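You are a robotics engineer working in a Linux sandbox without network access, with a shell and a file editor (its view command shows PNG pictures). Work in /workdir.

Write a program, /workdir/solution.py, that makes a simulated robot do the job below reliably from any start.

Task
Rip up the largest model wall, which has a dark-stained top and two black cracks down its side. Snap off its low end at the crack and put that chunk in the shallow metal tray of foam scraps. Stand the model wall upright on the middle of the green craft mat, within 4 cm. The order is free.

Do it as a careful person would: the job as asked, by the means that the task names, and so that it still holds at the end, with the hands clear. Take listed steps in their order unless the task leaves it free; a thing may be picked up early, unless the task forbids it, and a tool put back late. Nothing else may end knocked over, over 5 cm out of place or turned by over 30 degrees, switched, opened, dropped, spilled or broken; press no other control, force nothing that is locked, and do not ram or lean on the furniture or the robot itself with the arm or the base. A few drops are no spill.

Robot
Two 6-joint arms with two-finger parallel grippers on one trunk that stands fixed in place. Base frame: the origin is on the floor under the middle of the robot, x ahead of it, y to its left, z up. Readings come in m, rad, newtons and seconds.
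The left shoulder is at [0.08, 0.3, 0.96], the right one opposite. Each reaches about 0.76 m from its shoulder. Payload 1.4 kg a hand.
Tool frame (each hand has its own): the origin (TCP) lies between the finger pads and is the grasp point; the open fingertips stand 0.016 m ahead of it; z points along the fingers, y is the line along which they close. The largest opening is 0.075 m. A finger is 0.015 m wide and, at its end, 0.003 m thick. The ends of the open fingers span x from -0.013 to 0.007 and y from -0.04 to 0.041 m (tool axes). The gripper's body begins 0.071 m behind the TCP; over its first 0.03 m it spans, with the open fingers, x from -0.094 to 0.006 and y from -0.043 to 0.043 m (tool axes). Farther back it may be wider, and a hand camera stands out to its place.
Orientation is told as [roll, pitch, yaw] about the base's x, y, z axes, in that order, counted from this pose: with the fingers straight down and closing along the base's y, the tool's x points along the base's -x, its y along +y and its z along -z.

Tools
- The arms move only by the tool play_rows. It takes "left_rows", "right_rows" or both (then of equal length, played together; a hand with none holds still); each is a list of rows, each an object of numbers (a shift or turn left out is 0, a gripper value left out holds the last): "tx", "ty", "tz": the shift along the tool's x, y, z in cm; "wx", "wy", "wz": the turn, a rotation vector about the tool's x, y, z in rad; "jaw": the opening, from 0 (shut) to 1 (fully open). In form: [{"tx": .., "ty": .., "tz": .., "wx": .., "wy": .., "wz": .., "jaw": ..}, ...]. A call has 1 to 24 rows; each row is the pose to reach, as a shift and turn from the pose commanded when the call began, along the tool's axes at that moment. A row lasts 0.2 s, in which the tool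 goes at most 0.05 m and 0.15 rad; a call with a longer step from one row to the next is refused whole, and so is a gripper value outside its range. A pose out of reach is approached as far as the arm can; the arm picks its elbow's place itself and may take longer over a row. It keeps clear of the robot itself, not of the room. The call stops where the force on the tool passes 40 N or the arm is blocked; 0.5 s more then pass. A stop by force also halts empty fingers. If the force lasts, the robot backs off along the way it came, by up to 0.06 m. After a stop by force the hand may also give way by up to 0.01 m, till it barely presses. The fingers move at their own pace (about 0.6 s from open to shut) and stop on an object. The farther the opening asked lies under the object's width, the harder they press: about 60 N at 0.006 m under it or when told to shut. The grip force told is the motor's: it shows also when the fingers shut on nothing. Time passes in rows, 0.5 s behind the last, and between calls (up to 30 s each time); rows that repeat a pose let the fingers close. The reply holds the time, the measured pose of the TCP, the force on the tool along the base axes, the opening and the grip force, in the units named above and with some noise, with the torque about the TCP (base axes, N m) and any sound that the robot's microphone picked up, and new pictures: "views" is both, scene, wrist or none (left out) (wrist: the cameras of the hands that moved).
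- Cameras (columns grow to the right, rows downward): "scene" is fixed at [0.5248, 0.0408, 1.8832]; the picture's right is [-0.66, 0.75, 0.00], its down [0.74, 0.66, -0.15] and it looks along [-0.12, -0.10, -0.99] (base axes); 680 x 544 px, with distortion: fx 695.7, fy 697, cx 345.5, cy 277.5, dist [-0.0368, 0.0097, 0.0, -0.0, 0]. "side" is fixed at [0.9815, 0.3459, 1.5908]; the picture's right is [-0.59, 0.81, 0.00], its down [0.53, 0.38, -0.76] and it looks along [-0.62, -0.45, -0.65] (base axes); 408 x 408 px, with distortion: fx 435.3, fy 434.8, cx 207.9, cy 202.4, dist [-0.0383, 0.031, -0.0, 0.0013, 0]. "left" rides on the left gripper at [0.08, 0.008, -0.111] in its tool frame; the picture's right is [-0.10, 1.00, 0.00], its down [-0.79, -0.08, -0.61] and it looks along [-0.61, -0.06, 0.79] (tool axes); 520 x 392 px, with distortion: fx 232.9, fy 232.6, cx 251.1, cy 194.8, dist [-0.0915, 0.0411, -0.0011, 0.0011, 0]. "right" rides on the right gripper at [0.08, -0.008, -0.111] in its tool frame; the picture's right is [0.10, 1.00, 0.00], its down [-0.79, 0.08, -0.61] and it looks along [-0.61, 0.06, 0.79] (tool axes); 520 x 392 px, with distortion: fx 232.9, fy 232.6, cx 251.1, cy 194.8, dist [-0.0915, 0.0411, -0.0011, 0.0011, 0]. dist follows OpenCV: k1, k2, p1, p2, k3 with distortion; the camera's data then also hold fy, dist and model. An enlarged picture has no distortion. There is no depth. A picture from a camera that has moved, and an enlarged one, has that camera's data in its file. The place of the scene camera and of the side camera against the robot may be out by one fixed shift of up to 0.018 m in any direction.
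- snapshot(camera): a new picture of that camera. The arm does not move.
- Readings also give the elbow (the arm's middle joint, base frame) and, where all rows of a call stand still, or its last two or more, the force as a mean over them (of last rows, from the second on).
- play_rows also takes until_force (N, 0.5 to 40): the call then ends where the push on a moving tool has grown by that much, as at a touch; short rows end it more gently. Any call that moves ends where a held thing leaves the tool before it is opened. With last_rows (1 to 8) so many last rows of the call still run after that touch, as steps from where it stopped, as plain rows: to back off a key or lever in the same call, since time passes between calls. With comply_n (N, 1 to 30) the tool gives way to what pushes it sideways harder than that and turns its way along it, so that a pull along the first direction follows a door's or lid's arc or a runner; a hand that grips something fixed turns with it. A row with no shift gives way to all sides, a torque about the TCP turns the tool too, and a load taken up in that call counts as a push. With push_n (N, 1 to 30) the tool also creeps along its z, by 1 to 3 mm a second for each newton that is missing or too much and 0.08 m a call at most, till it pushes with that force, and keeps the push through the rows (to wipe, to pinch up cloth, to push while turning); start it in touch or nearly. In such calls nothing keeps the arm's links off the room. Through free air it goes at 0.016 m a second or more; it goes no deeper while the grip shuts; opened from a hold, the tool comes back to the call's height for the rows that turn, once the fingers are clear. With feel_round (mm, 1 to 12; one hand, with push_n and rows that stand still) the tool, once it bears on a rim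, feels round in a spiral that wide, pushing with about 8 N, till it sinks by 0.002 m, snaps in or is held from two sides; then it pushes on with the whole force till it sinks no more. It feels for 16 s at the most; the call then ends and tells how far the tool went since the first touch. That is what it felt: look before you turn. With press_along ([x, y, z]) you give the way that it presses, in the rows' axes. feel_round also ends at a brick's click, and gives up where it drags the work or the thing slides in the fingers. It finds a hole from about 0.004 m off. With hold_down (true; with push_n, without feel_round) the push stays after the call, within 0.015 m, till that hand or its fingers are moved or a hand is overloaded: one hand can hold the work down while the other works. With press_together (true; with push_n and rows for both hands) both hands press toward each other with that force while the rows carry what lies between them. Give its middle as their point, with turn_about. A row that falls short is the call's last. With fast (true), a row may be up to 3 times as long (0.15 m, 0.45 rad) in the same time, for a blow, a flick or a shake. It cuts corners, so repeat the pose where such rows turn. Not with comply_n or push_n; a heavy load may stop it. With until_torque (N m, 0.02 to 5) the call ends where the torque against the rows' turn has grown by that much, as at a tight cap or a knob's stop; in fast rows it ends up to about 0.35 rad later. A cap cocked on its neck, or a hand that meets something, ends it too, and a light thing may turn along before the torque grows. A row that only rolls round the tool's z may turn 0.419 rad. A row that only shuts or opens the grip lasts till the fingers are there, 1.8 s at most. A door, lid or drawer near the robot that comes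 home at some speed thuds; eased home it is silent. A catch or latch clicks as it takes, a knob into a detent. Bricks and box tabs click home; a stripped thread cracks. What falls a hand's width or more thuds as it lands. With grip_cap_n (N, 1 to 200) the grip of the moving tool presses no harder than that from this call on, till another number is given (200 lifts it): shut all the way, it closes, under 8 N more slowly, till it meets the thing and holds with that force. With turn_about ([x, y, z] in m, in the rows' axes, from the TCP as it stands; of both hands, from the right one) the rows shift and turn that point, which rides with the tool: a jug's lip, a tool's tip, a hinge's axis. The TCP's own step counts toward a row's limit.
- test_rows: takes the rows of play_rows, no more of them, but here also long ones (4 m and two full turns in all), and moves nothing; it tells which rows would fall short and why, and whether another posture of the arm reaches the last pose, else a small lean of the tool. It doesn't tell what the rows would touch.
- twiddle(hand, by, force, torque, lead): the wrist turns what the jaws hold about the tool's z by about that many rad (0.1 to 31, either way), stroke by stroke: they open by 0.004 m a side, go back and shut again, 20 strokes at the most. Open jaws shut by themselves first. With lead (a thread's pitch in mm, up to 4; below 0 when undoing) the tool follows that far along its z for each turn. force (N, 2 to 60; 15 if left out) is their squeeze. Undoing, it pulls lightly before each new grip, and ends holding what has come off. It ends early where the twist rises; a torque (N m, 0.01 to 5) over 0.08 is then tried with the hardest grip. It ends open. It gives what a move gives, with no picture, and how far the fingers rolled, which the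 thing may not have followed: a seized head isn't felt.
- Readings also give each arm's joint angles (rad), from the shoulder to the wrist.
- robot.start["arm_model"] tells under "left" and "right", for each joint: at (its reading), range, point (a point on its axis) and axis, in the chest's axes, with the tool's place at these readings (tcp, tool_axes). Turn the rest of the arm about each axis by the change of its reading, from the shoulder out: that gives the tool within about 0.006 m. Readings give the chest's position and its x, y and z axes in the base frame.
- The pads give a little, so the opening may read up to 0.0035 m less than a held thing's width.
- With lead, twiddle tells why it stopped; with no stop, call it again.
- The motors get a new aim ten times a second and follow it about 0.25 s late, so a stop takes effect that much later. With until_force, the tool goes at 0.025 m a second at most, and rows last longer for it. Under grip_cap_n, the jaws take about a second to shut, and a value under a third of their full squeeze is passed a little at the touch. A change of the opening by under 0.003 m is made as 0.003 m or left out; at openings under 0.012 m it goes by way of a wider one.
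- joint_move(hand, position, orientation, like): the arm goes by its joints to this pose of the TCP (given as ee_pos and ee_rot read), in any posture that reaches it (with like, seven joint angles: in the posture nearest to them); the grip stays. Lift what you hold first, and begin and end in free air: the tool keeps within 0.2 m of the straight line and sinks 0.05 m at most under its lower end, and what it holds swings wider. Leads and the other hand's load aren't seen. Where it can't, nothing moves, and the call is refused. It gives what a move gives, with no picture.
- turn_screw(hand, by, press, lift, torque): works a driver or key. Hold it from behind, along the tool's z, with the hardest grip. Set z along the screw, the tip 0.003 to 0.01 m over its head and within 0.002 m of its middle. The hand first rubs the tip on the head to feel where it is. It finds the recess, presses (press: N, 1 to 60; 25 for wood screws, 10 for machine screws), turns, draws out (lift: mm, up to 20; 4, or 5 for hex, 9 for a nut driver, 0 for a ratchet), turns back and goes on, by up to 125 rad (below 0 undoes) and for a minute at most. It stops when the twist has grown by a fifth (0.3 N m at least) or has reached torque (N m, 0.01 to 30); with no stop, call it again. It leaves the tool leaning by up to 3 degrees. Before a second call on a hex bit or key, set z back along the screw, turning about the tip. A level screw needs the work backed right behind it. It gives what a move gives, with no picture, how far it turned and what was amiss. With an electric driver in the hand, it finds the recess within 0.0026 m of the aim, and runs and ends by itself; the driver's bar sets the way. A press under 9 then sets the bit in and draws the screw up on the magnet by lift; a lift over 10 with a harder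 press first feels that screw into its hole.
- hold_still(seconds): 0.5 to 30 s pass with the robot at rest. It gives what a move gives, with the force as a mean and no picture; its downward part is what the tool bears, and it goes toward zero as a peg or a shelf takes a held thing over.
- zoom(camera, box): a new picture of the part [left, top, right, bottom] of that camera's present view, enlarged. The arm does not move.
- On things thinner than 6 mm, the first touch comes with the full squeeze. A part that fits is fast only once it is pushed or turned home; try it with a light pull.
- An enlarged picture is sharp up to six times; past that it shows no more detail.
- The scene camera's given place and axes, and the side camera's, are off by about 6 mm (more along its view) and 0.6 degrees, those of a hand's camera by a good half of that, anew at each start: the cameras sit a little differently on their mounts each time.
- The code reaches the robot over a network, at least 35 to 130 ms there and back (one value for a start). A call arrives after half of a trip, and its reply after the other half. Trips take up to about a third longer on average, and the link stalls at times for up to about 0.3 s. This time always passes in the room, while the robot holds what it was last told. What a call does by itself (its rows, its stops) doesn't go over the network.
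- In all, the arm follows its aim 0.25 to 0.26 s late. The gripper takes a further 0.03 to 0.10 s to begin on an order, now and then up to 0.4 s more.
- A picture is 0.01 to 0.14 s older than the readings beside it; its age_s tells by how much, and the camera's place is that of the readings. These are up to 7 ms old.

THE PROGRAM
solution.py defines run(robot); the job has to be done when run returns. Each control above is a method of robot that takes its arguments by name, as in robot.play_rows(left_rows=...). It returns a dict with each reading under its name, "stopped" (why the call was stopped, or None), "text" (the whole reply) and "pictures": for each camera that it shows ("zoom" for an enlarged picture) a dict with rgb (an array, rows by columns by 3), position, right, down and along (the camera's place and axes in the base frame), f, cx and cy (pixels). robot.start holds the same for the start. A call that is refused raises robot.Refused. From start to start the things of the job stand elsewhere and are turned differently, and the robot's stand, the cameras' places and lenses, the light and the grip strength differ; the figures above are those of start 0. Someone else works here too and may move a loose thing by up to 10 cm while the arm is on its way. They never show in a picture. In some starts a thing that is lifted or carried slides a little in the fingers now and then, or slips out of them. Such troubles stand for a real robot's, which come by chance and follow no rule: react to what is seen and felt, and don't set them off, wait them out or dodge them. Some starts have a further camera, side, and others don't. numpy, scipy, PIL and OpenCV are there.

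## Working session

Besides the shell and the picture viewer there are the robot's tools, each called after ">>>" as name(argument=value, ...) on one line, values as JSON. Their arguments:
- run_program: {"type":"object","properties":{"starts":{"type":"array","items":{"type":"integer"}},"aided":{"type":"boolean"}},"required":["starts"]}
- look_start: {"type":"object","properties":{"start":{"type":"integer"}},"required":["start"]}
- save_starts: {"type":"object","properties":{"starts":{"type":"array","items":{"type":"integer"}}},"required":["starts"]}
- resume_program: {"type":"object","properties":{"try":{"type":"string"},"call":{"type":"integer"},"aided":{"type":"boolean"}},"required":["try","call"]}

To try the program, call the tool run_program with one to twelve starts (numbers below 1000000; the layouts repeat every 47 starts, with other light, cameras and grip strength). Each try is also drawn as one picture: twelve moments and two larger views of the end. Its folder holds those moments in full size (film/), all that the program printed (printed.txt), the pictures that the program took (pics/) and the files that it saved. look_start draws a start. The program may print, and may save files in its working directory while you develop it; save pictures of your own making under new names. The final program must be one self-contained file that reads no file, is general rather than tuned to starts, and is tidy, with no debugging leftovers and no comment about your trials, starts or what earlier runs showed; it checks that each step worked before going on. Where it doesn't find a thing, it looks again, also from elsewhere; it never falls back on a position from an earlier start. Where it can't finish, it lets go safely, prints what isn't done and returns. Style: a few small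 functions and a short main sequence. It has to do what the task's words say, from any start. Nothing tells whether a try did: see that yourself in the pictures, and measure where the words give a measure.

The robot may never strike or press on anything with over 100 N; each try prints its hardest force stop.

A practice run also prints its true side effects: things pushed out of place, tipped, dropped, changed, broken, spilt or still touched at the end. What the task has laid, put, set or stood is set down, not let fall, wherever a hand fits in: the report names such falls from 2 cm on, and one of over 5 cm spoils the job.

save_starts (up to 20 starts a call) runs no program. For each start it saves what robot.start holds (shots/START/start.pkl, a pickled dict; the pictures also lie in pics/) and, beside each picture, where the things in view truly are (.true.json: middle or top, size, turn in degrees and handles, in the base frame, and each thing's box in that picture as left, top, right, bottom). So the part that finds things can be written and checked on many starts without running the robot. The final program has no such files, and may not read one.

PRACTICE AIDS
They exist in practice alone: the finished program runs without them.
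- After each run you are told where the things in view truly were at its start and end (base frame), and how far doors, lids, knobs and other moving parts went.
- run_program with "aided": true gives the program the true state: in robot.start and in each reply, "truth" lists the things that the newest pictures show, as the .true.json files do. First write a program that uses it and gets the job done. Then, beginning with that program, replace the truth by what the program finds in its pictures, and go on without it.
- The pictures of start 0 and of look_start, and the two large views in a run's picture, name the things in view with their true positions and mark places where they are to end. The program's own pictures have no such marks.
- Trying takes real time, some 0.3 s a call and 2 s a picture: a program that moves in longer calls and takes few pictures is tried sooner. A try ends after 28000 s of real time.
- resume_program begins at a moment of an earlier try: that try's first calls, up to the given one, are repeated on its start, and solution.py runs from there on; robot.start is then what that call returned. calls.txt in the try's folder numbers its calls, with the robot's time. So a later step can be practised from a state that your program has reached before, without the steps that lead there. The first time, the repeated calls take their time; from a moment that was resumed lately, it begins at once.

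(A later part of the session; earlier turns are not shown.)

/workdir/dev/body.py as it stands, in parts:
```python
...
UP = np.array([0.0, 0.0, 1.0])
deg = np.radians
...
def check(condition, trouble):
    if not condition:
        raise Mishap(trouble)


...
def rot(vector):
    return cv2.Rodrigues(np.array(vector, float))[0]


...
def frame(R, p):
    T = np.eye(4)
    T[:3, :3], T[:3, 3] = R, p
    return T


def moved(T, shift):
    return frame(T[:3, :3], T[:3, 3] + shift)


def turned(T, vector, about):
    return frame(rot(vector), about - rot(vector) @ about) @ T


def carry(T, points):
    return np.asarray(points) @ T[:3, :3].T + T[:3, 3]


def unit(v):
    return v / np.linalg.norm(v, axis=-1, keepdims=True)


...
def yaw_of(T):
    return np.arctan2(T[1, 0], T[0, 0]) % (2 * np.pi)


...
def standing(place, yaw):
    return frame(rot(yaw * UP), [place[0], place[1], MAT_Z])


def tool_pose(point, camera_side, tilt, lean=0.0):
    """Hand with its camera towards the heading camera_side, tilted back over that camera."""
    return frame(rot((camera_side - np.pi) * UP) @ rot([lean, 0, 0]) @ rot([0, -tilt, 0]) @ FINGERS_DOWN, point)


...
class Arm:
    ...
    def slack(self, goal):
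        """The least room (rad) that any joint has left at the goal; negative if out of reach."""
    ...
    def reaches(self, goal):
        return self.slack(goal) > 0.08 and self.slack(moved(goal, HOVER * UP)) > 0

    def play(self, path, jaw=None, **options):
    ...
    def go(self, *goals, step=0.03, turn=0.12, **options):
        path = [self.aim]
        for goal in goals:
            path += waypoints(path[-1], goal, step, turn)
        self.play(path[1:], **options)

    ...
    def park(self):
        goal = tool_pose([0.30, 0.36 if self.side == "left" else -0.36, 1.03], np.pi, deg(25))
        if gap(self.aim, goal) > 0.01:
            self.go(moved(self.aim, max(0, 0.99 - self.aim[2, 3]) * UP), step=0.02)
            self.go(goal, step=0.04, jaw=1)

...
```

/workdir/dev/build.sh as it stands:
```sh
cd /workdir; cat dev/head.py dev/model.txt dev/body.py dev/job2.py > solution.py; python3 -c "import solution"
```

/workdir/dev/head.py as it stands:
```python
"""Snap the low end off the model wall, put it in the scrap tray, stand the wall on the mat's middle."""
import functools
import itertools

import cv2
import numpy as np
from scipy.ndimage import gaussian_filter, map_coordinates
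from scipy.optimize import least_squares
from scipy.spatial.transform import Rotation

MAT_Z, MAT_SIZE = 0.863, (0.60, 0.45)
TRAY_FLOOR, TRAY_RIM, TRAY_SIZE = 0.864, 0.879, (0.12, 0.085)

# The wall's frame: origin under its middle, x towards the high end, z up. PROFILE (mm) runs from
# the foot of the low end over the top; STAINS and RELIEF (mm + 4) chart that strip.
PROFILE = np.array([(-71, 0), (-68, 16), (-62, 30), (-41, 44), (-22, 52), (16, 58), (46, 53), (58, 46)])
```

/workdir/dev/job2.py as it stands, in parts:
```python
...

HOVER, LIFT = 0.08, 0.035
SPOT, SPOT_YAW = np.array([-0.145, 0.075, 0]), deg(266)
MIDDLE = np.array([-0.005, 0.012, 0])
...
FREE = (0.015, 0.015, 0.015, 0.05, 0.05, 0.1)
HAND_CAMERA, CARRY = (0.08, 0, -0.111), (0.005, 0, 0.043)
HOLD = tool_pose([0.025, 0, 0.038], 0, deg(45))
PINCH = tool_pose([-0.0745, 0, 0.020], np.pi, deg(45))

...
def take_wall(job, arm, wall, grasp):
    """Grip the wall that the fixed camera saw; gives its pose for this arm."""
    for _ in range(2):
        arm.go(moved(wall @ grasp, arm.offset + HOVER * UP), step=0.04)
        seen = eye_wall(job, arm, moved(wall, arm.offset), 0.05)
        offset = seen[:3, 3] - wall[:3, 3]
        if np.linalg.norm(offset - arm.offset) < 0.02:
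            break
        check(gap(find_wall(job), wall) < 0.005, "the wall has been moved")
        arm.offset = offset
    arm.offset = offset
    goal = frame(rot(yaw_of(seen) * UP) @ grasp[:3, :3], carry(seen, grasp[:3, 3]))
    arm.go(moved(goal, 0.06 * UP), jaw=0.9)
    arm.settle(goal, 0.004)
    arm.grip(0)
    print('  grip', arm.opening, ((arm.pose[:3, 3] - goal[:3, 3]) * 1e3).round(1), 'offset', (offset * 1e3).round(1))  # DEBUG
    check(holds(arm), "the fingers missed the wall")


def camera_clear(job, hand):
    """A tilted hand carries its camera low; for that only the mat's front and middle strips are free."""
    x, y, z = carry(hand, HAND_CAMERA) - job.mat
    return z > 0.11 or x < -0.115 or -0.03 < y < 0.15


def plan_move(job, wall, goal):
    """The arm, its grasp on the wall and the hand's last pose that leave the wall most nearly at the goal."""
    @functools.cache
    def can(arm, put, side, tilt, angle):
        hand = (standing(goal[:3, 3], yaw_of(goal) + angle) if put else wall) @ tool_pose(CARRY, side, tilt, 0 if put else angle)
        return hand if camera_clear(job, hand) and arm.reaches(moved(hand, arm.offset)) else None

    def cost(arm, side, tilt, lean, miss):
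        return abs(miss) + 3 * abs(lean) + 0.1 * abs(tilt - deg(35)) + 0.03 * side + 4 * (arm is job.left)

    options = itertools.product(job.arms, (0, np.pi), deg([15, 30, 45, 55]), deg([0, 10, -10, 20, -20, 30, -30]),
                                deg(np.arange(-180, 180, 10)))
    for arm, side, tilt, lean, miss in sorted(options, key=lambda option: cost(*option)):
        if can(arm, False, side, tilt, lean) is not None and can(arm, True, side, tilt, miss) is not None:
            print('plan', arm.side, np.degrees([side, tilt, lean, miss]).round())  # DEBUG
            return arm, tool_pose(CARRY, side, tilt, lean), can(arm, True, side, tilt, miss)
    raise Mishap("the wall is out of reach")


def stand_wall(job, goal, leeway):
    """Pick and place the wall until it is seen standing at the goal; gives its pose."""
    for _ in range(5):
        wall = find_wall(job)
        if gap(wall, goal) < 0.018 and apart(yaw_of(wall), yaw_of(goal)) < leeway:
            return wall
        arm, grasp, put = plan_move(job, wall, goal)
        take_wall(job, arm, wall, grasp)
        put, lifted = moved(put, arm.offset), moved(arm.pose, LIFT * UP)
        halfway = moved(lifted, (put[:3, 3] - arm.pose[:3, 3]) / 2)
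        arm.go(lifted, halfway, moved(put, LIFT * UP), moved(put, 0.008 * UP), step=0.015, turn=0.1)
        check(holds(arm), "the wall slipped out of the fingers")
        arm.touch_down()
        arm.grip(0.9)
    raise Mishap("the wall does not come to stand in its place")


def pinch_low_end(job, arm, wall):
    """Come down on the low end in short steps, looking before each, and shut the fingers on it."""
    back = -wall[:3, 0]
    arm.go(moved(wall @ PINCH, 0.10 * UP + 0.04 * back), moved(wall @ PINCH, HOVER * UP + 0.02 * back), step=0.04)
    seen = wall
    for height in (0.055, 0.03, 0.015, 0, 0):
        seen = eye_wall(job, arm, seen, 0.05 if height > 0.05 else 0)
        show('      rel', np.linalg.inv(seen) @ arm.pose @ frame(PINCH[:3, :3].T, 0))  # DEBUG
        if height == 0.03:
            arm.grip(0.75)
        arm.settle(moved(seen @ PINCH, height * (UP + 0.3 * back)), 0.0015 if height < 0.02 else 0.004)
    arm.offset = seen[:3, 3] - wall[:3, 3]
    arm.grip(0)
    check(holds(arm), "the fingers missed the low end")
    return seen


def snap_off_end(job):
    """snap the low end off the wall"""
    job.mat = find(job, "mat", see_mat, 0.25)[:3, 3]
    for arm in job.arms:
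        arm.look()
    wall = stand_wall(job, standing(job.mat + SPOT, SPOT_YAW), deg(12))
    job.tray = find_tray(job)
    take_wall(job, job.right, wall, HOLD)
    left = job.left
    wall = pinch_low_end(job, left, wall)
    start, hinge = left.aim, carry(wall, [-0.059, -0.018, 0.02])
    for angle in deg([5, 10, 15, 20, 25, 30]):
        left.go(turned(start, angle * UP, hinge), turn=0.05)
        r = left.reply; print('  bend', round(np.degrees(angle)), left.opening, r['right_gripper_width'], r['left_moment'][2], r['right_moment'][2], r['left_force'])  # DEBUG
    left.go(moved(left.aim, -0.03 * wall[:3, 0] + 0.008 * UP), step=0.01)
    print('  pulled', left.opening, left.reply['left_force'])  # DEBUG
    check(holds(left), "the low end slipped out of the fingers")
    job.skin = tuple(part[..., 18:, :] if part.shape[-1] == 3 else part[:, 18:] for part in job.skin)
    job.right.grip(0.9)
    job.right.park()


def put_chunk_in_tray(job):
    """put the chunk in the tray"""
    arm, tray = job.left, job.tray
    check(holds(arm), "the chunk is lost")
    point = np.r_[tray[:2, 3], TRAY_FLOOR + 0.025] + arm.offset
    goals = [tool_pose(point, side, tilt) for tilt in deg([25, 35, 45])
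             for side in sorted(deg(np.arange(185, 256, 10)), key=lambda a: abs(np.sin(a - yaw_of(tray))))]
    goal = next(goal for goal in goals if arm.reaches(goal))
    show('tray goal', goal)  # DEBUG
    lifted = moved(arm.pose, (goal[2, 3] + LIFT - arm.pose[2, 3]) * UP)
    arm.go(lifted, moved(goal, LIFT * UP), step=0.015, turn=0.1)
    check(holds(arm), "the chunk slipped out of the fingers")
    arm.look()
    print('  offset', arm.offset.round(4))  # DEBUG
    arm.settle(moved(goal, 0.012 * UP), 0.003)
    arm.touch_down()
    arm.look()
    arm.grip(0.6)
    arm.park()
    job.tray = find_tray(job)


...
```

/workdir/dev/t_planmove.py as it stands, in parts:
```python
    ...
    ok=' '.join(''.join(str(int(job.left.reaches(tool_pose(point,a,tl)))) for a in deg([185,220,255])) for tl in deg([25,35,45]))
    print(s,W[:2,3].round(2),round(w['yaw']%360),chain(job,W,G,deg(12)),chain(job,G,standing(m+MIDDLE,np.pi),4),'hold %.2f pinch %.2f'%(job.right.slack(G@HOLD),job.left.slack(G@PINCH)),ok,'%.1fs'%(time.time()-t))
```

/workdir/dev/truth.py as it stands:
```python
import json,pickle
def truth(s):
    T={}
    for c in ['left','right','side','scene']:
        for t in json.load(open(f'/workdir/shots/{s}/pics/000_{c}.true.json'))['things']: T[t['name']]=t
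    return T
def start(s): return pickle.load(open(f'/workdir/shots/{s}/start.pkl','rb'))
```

```bash
cd /workdir; python3 - <<'E'
s=open('dev/body.py').read()
s=s.replace('''        return self.slack(goal) > 0.08 and self.slack(moved(goal, HOVER * UP)) > 0
''','''        return self.slack(goal) > 0.15 and self.slack(moved(goal, CLEAR * UP)) > 0.05

    def above(self, goal, height):
        """A pose over the goal, leaned towards the shoulder as far as the arm needs to reach it."""
        over = moved(goal, height * UP)
        axis = unit(np.cross(UP, self.points[0] - over[:3, 3]))
        leaned = [turned(over, angle * axis, over[:3, 3]) for angle in deg([0, 10, 20])]
        return next((T for T in leaned if self.slack(T) > 0.15), leaned[-1])
''')
s=s.replace('''            self.go(moved(self.aim, max(0, 0.99 - self.aim[2, 3]) * UP), step=0.02)
''','''            rise = max(0, 0.99 - self.aim[2, 3])
            self.go(moved(self.aim, min(rise, CLEAR) * UP), self.above(self.aim, rise), step=0.02)
''')
open('dev/body.py','w').write(s)
s=open('dev/job2.py').read()
a=s.index('def plan_move'); b=s.index('def stand_wall')
s=s[:a]+'''def plan_move(job, wall, goal):
    """The arm, its grasp on the wall and the hand's last pose that leave the wall most nearly at the goal."""
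    def can(arm, hand):
        return camera_clear(job, hand) and arm.reaches(moved(hand, arm.offset))

    options = []
    for arm, side, tilt in itertools.product(job.arms, (0, np.pi), deg([15, 30, 45, 55])):
        # The wall squares itself to fingers that close on it a little askew or leaning.
        askew = sorted(itertools.product(deg([0, 12, -12]), deg([0, 10, -10, 20, -20, 30, -30])), key=np.linalg.norm)
        takes = ((np.hypot(*off), tool_pose(CARRY, side + off[0], tilt, off[1])) for off in askew)
        puts = ((abs(miss), standing(goal[:3, 3], yaw_of(goal) + miss) @ tool_pose(CARRY, side, tilt))
                for miss in sorted(deg(np.arange(-180, 180, 10)), key=abs))
        take = next((option for option in takes if can(arm, wall @ option[1])), None)
        put = take and next((option for option in puts if can(arm, option[1])), None)
        if put:
            cost = 2 * (put[0] > 0) + put[0] + 4 * take[0] + 0.1 * abs(tilt - deg(35)) + (arm is job.left)
            options.append((cost, arm, take[1], put[1], np.degrees([side, tilt, take[0], put[0]]).round()))
    check(options, "the wall is out of reach")
    best = min(options, key=lambda option: option[0])
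    print('plan', best[1].side, best[4])  # DEBUG
    return best[1:4]


'''+s[b:]
s=s.replace('HOVER, LIFT = 0.08, 0.035','HOVER, CLEAR, LIFT = 0.08, 0.045, 0.035')
s=s.replace('np.array([-0.145, 0.075, 0]), deg(266)','np.array([-0.145, 0.10, 0]), deg(272)')
s=s.replace('HOLD = tool_pose([0.025, 0, 0.038], 0, deg(45))','HOLD = tool_pose([0.025, -0.003, 0.038], 0, deg(45), deg(-8))')
open('dev/job2.py','w').write(s)
E
sh dev/build.sh; python3 - <<'E'
import sys; sys.path.insert(0,'/workdir')
from solution import *
print(HOLD.round(3)); print((frame(rot([deg(8),0,0]),0)@tool_pose([0.025,0,0.038],0,deg(45))).round(3))
E
sed -i "s/job.left.slack(G@PINCH)/job.left.slack(G@frame(rot([deg(8),0,0]),0)@PINCH)/" dev/t_planmove.py; python3 dev/t_planmove.py
```

```text
[[ 0.707  0.    -0.707  0.025]
 [ 0.098 -0.99   0.098 -0.003]
 [-0.7   -0.139 -0.7    0.038]
 [ 0.     0.     0.     1.   ]]
[[ 0.707  0.    -0.707  0.025]
 [ 0.098 -0.99   0.098 -0.005]
 [-0.7   -0.139 -0.7    0.038]
 [ 0.     0.     0.     1.   ]]
0 [ 0.52 -0.13] 340 ['L [180. 55. 0. 0.]'] ['R [ 0. 30. 0. 0.]'] hold 0.56 pinch 1.04 110 110 110 3.6s
1 [ 0.57 -0.13] 255 ['R [ 0. 15. 20. 0.]'] ['R [ 0. 30. 0. 0.]'] hold 0.73 pinch 0.98 111 110 110 2.7s
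2 [ 0.56 -0.18] 275 ['R [ 0. 15. 10. 0.]'] ['R [ 0. 30. 0. 0.]'] hold 0.56 pinch 1.04 110 110 110 2.5s
3 [ 0.51 -0.14] 352 ['L [180. 55. 0. 0.]'] ['R [ 0. 30. 0. 0.]'] hold 0.58 pinch 1.08 110 110 110 4.0s
4 [ 0.54 -0.12] 196 ['R [ 0. 30. 0. 0.]'] ['R [ 0. 30. 0. 0.]'] hold 0.77 pinch 0.96 111 111 110 3.7s
5 [ 0.43 -0.  ] 3 ['L [180. 45. 0. 0.]'] ['R [ 0. 45. 0. 0.]'] hold 0.83 pinch 0.93 111 111 110 3.2s
6 [ 0.37 -0.04] 170 ['R [ 0. 30. 0. 0.]'] ['R [ 0. 30. 0. 0.]'] hold 0.77 pinch 0.96 111 110 110 3.3s
7 [ 0.54 -0.12] 192 ['R [ 0. 45. 0. 0.]'] ['R [ 0. 45. 0. 0.]'] hold 0.79 pinch 0.91 110 110 110 4.7s
8 [ 0.54 -0.07] 283 ['R [ 0. 45. 12. 0.]'] ['R [ 0. 45. 0. 0.]'] hold 0.79 pinch 0.90 111 111 111 4.1s
9 [ 0.5 -0.1] 166 ['R [ 0. 30. 0. 0.]'] ['R [ 0. 30. 0. 0.]'] hold 0.73 pinch 0.98 110 110 110 3.9s
10 [ 0.58 -0.08] 10 ['L [180. 55. 16. 0.]'] ['R [ 0. 45. 0. 0.]'] hold 0.79 pinch 0.91 100 110 110 4.2s
11 [ 0.63 -0.15] 300 ['R [ 0. 15. 30. 0.]'] ['R [ 0. 30. 0. 0.]'] hold 0.73 pinch 0.98 110 110 110 2.9s
12 [ 0.42 -0.06] 3 ['L [180. 45. 0. 0.]'] ['R [ 0. 30. 0. 0.]'] hold 0.73 pinch 0.98 111 111 110 3.4s
13 [ 0.55 -0.12] 222 ['R [ 0. 30. 0. 0.]'] ['R [ 0. 30. 0. 0.]'] hold 0.77 pinch 0.96 110 110 110 3.3s
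14 [ 0.62 -0.2 ] 201 ['R [ 0. 30. 0. 0.]'] ['R [ 0. 30. 0. 0.]'] hold 0.56 pinch 1.04 000 100 110 3.9s
15 [ 0.46 -0.16] 6 ['L [180. 55. 10. 0.]'] ['R [ 0. 30. 0. 0.]'] hold 0.77 pinch 0.96 111 111 110 3.7s
16 [ 0.63 -0.09] 192 ['R [ 0. 45. 0. 0.]'] ['R [ 0. 45. 0. 0.]'] hold 0.70 pinch 0.92 100 110 110 4.2s
17 [ 0.68 -0.14] 10 ['R [180. 55. 0. 30.]', 'R [ 0. 30. 16. 0.]'] ['R [ 0. 45. 0. 0.]'] hold 0.55 pinch 0.73 000 100 110 5.5s
18 [ 0.51 -0.16] 300 ['R [ 0. 15. 10. 0.]'] ['R [ 0. 30. 0. 0.]'] hold 0.73 pinch 0.98 110 110 110 2.9s
19 [ 0.56 -0.16] 260 ['R [ 0. 45. 0. 0.]'] ['R [ 0. 45. 0. 0.]'] hold 0.70 pinch 0.92 100 110 110 3.4s
20 [ 0.66 -0.06] 163 ['R [ 0. 55. 10. 0.]'] ['R [ 0. 45. 0. 0.]'] hold 0.79 pinch 0.91 110 110 110 4.3s
21 [ 0.5  -0.09] 346 ['L [180. 45. 0. 0.]'] ['R [ 0. 30. 0. 0.]'] hold 0.85 pinch 0.84 111 111 111 3.2s
22 [ 0.52 -0.15] 71 ['R [180. 30. 0. 30.]', 'R [ 0. 30. 16. 0.]'] ['R [ 0. 45. 0. 0.]'] hold 0.55 pinch 0.73 110 110 110 5.1s
23 [ 0.62 -0.13] 237 ['R [ 0. 45. 12. 0.]'] ['R [ 0. 30. 0. 0.]'] hold 0.73 pinch 0.98 111 111 111 2.9s
24 [ 0.54 -0.12] 239 ['R [ 0. 45. 0. 0.]'] ['R [ 0. 45. 0. 0.]'] hold 0.79 pinch 0.91 100 110 110 4.0s
25 [ 0.45 -0.14] 322 ['L [180. 45. 0. 0.]'] ['R [ 0. 30. 0. 0.]'] hold 0.77 pinch 0.96 111 111 111 3.2s
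26 [ 0.49 -0.06] 124 ['R [ 0. 30. 10. 0.]'] ['R [ 0. 30. 0. 0.]'] hold 0.85 pinch 0.84 111 111 111 3.1s
27 [ 0.57 -0.11] 250 ['R [ 0. 15. 20. 0.]'] ['R [ 0. 30. 0. 0.]'] hold 0.85 pinch 0.84 111 111 111 2.5s
28 [ 0.46 -0.14] 280 [] ['R [ 0. 30. 0. 0.]'] hold 0.56 pinch 1.04 111 110 110 2.2s
29 [ 0.5  -0.08] 191 ['R [ 0. 30. 0. 0.]'] ['R [ 0. 30. 0. 0.]'] hold 0.85 pinch 0.84 111 111 111 3.9s
30 [ 0.54 -0.12] 261 ['R [ 0. 15. 10. 0.]'] ['R [ 0. 30. 0. 0.]'] hold 0.85 pinch 0.84 111 111 111 2.4s
31 [ 0.52 -0.05] 10 ['L [180. 55. 0. 0.]'] ['R [ 0. 45. 0. 0.]'] hold 0.70 pinch 0.92 111 111 110 3.7s
32 [ 0.54 -0.06] 118 ['R [ 0. 30. 16. 0.]'] ['R [ 0. 45. 0. 0.]'] hold 0.70 pinch 0.92 100 110 110 4.2s
33 [ 0.52 -0.04] 1 ['L [180. 45. 0. 0.]'] ['R [ 0. 30. 0. 0.]'] hold 0.85 pinch 0.84 111 111 111 3.5s
34 [ 0.49 -0.12] 239 ['R [ 0. 30. 0. 0.]'] ['R [ 0. 30. 0. 0.]'] hold 0.73 pinch 0.98 111 111 111 3.8s
35 [ 0.48 -0.13] 188 ['R [ 0. 30. 0. 0.]'] ['R [ 0. 30. 0. 0.]'] hold 0.77 pinch 0.96 110 110 110 4.1s
36 [ 0.64 -0.1 ] 251 ['FAIL'] ['R [ 0. 45. 0. 0.]'] hold 0.83 pinch 0.93 110 110 110 2.6s
37 [ 0.56 -0.08] 179 ['R [ 0. 30. 0. 0.]'] ['R [ 0. 45. 0. 0.]'] hold 0.83 pinch 0.93 110 110 110 3.8s
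38 [ 0.65 -0.13] 19 ['R [180. 45. 0. 40.]', 'L [180. 55. 0. 0.]'] ['R [ 0. 45. 0. 0.]'] hold 0.70 pinch 0.92 110 110 110 6.3s
39 [ 0.54 -0.15] 194 ['R [ 0. 30. 0. 0.]'] ['R [ 0. 30. 0. 0.]'] hold 0.73 pinch 0.98 111 110 110 4.0s
40 [ 0.64 -0.17] 266 ['R [ 0. 15. 30. 0.]'] ['R [ 0. 30. 0. 0.]'] hold 0.73 pinch 0.98 110 110 110 2.8s
41 [ 0.45 -0.1 ] 210 ['R [ 0. 30. 0. 0.]'] ['R [ 0. 30. 0. 0.]'] hold 0.85 pinch 0.84 111 111 111 3.6s
42 [ 0.49 -0.13] 249 ['R [ 0. 30. 0. 0.]'] ['R [ 0. 30. 0. 0.]'] hold 0.73 pinch 0.98 111 111 111 3.3s
43 [ 0.6  -0.12] 154 ['R [ 0. 45. 0. 0.]'] ['R [ 0. 30. 0. 0.]'] hold 0.73 pinch 0.98 110 110 110 3.8s
44 [ 0.52 -0.21] 280 ['R [ 0. 15. 10. 0.]'] ['R [ 0. 30. 0. 0.]'] hold 0.58 pinch 1.08 111 111 110 2.5s
45 [0.46 0.01] 194 ['R [ 0. 30. 0. 0.]'] ['R [ 0. 30. 0. 0.]'] hold 0.83 pinch 0.93 111 111 111 3.0s
46 [ 0.62 -0.15] 15 ['R [180. 45. 0. 40.]', 'R [ 0. 15. 10. 0.]'] ['R [ 0. 30. 0. 0.]'] hold 0.73 pinch 0.98 110 110 110 5.6s
```

```bash
cd /workdir; python3 - <<'E'
s=open('dev/job2.py').read()
a=s.index('def camera_clear'); b=s.index('def plan_move')
s=s[:a]+'''def can(job, arm, hand):
    """Whether the arm reaches this pose with its hand clear of the tall things round the mat."""
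    parts = carry(hand, HAND_PARTS[:, :3]) - job.mat
    beside = np.linalg.norm(parts[:, None, :2] - CLUTTER[:, :2], axis=-1) - CLUTTER[:, 2]
    room = np.maximum(beside, parts[:, 2:] - CLUTTER[:, 3]) - HAND_PARTS[:, 3:]
    return room.min() > 0.01 and arm.reaches(moved(hand, arm.offset))


'''+s[b:]
s=s.replace('''    def can(arm, hand):
        return camera_clear(job, hand) and arm.reaches(moved(hand, arm.offset))

''','')
s=s.replace('can(arm, wall @','can(job, arm, wall @').replace('can(arm, option[1])','can(job, arm, option[1])')
s=s.replace('HAND_CAMERA, CARRY = (0.08, 0, -0.111), (0.005, 0, 0.043)','''# Tin, cord, dryer, bottles, small wall and cup: x and y from the mat's middle, radius, height.
CLUTTER = np.array([(0.016, 0.219, 0.03, 0.077), (-0.03, -0.09, 0.06, 0.03), (-0.072, -0.165, 0.025, 0.05),
                    (-0.03, -0.27, 0.08, 0.075), (-0.16, 0.535, 0.05, 0.1), (-0.04, 0.53, 0.05, 0.06),
                    (0.09, 0.41, 0.04, 0.08)])
# The hand's camera and the lowest corners of its body: place in the tool frame, radius.
HAND_PARTS = np.array([(0.08, 0, -0.111, 0.022), (0.006, 0.043, -0.071, 0.005), (0.006, -0.043, -0.071, 0.005)])
CARRY = (0.005, 0, 0.043)''')
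s=s.replace('''    point = np.r_[tray[:2, 3], TRAY_FLOOR + 0.025] + arm.offset
    goals = [tool_pose(point, side, tilt) for tilt in deg([25, 35, 45])
             for side in sorted(deg(np.arange(185, 256, 10)), key=lambda a: abs(np.sin(a - yaw_of(tray))))]
    goal = next(goal for goal in goals if arm.reaches(goal))
''','''    ways = sorted(itertools.product(deg(np.arange(170, 271, 10)), deg([25, 35, 45])),
                  key=lambda way: abs(np.sin(way[0] - yaw_of(tray))) + way[1])
    goals = (tool_pose(np.r_[tray[:2, 3], TRAY_FLOOR + 0.024], *way) for way in ways)
    goal = moved(next(goal for goal in goals if can(job, arm, goal)), arm.offset)
''')
s=s.replace("arm.go(moved(wall @ grasp, arm.offset + HOVER * UP), step=0.04)","arm.go(arm.above(moved(wall @ grasp, arm.offset), HOVER), step=0.04)")
s=s.replace("arm.go(moved(goal, 0.06 * UP), jaw=0.9)","arm.go(arm.above(goal, 0.06), moved(goal, CLEAR * UP), step=0.02)")
s=s.replace('''    back = -wall[:3, 0]
    arm.go(moved(wall @ PINCH, 0.10 * UP + 0.04 * back), moved(wall @ PINCH, HOVER * UP + 0.02 * back), step=0.04)
    seen = wall
''','''    back, seen = -wall[:3, 0], moved(wall, arm.offset)
    arm.go(*(arm.above(moved(seen @ PINCH, 0.3 * height * back), height) for height in (0.11, HOVER)), step=0.04)
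''')
s=s.replace("wall = pinch_low_end(job, left, wall)","wall = pinch_low_end(job, left, wall @ TIPPED)")
s=s.replace("HOLD = tool_pose([0.025, -0.003, 0.038], 0, deg(45), deg(-8))","TIPPED = turned(np.eye(4), [deg(8), 0, 0], np.array([0, -0.018, 0]))\nHOLD = moved(TIPPED @ tool_pose([0.025, 0, 0.038], 0, deg(45)), [0, 0.002, 0])")
s=s.replace("PINCH = tool_pose([-0.0745, 0, 0.020]","PINCH = tool_pose([-0.0745, 0, 0.021]")
open('dev/job2.py','w').write(s)
E
sh dev/build.sh; python3 dev/t_planmove.py | cut -c1-100 | grep -v "\['R \[ 0. [34][05]. 0. 0.\]'\] \["
```

```text
0 [ 0.52 -0.13] 340 ['L [180. 55. 0. 0.]'] ['R [ 0. 30. 0. 0.]'] hold 0.56 pinch 1.04 110 110 110 4.
2 [ 0.56 -0.18] 275 ['R [ 0. 30. 10. 0.]'] ['R [ 0. 30. 0. 0.]'] hold 0.56 pinch 1.04 110 110 110 3.
3 [ 0.51 -0.14] 352 ['L [180. 55. 0. 0.]'] ['R [ 0. 30. 0. 0.]'] hold 0.58 pinch 1.08 110 110 110 4.
5 [ 0.43 -0.  ] 3 ['L [180. 45. 0. 0.]'] ['R [ 0. 45. 0. 0.]'] hold 0.83 pinch 0.93 111 111 110 4.2s
8 [ 0.54 -0.07] 283 ['R [ 0. 45. 10. 0.]'] ['R [ 0. 45. 0. 0.]'] hold 0.78 pinch 0.91 111 111 111 4.
10 [ 0.58 -0.08] 10 ['L [180. 55. 16. 0.]'] ['R [ 0. 45. 0. 0.]'] hold 0.78 pinch 0.91 100 110 110 4
11 [ 0.63 -0.15] 300 ['R [ 0. 15. 30. 0.]'] ['R [ 0. 30. 0. 0.]'] hold 0.73 pinch 0.98 110 110 110 4
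12 [ 0.42 -0.06] 3 ['L [180. 45. 0. 0.]'] ['R [ 0. 30. 0. 0.]'] hold 0.73 pinch 0.98 111 111 110 4.3
15 [ 0.46 -0.16] 6 ['L [180. 55. 10. 0.]'] ['R [ 0. 30. 0. 0.]'] hold 0.77 pinch 0.96 111 111 110 3.
17 [ 0.68 -0.14] 10 ['R [180. 55. 0. 30.]', 'R [ 0. 30. 16. 0.]'] ['R [ 0. 45. 0. 0.]'] hold 0.55 pi
18 [ 0.51 -0.16] 300 ['R [ 0. 15. 10. 0.]'] ['R [ 0. 30. 0. 0.]'] hold 0.73 pinch 0.98 110 110 110 3
20 [ 0.66 -0.06] 163 ['R [ 0. 55. 10. 0.]'] ['R [ 0. 45. 0. 0.]'] hold 0.78 pinch 0.91 110 110 110 4
21 [ 0.5  -0.09] 346 ['L [180. 45. 0. 0.]'] ['R [ 0. 30. 0. 0.]'] hold 0.85 pinch 0.84 111 111 111 3
22 [ 0.52 -0.15] 71 ['R [180. 30. 0. 30.]', 'R [ 0. 30. 16. 0.]'] ['R [ 0. 45. 0. 0.]'] hold 0.55 pi
25 [ 0.45 -0.14] 322 ['L [180. 45. 0. 0.]'] ['R [ 0. 30. 0. 0.]'] hold 0.77 pinch 0.96 111 111 111 3
26 [ 0.49 -0.06] 124 ['R [ 0. 30. 10. 0.]'] ['R [ 0. 30. 0. 0.]'] hold 0.85 pinch 0.84 111 111 111 3
28 [ 0.46 -0.14] 280 [] ['R [ 0. 30. 0. 0.]'] hold 0.56 pinch 1.04 111 110 110 2.4s
31 [ 0.52 -0.05] 10 ['L [180. 55. 0. 0.]'] ['R [ 0. 45. 0. 0.]'] hold 0.70 pinch 0.92 111 111 110 4.
32 [ 0.54 -0.06] 118 ['R [ 0. 30. 16. 0.]'] ['R [ 0. 45. 0. 0.]'] hold 0.70 pinch 0.92 100 110 110 5
33 [ 0.52 -0.04] 1 ['L [180. 45. 0. 0.]'] ['R [ 0. 30. 0. 0.]'] hold 0.85 pinch 0.84 111 111 111 3.6
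36 [ 0.64 -0.1 ] 251 ['R [ 0. 45. 16. 0.]'] ['R [ 0. 45. 0. 0.]'] hold 0.83 pinch 0.93 110 110 110 4
38 [ 0.65 -0.13] 19 ['R [180. 45. 0. 40.]', 'L [180. 55. 0. 0.]'] ['R [ 0. 45. 0. 0.]'] hold 0.70 pi
40 [ 0.64 -0.17] 266 ['R [ 0. 45. 16. 0.]'] ['R [ 0. 30. 0. 0.]'] hold 0.73 pinch 0.98 110 110 110 3
44 [ 0.52 -0.21] 280 ['R [ 0. 30. 10. 0.]'] ['R [ 0. 30. 0. 0.]'] hold 0.58 pinch 1.08 111 111 110 3
46 [ 0.62 -0.15] 15 ['R [180. 45. 0. 40.]', 'R [ 0. 15. 10. 0.]'] ['R [ 0. 30. 0. 0.]'] hold 0.73 pi
```

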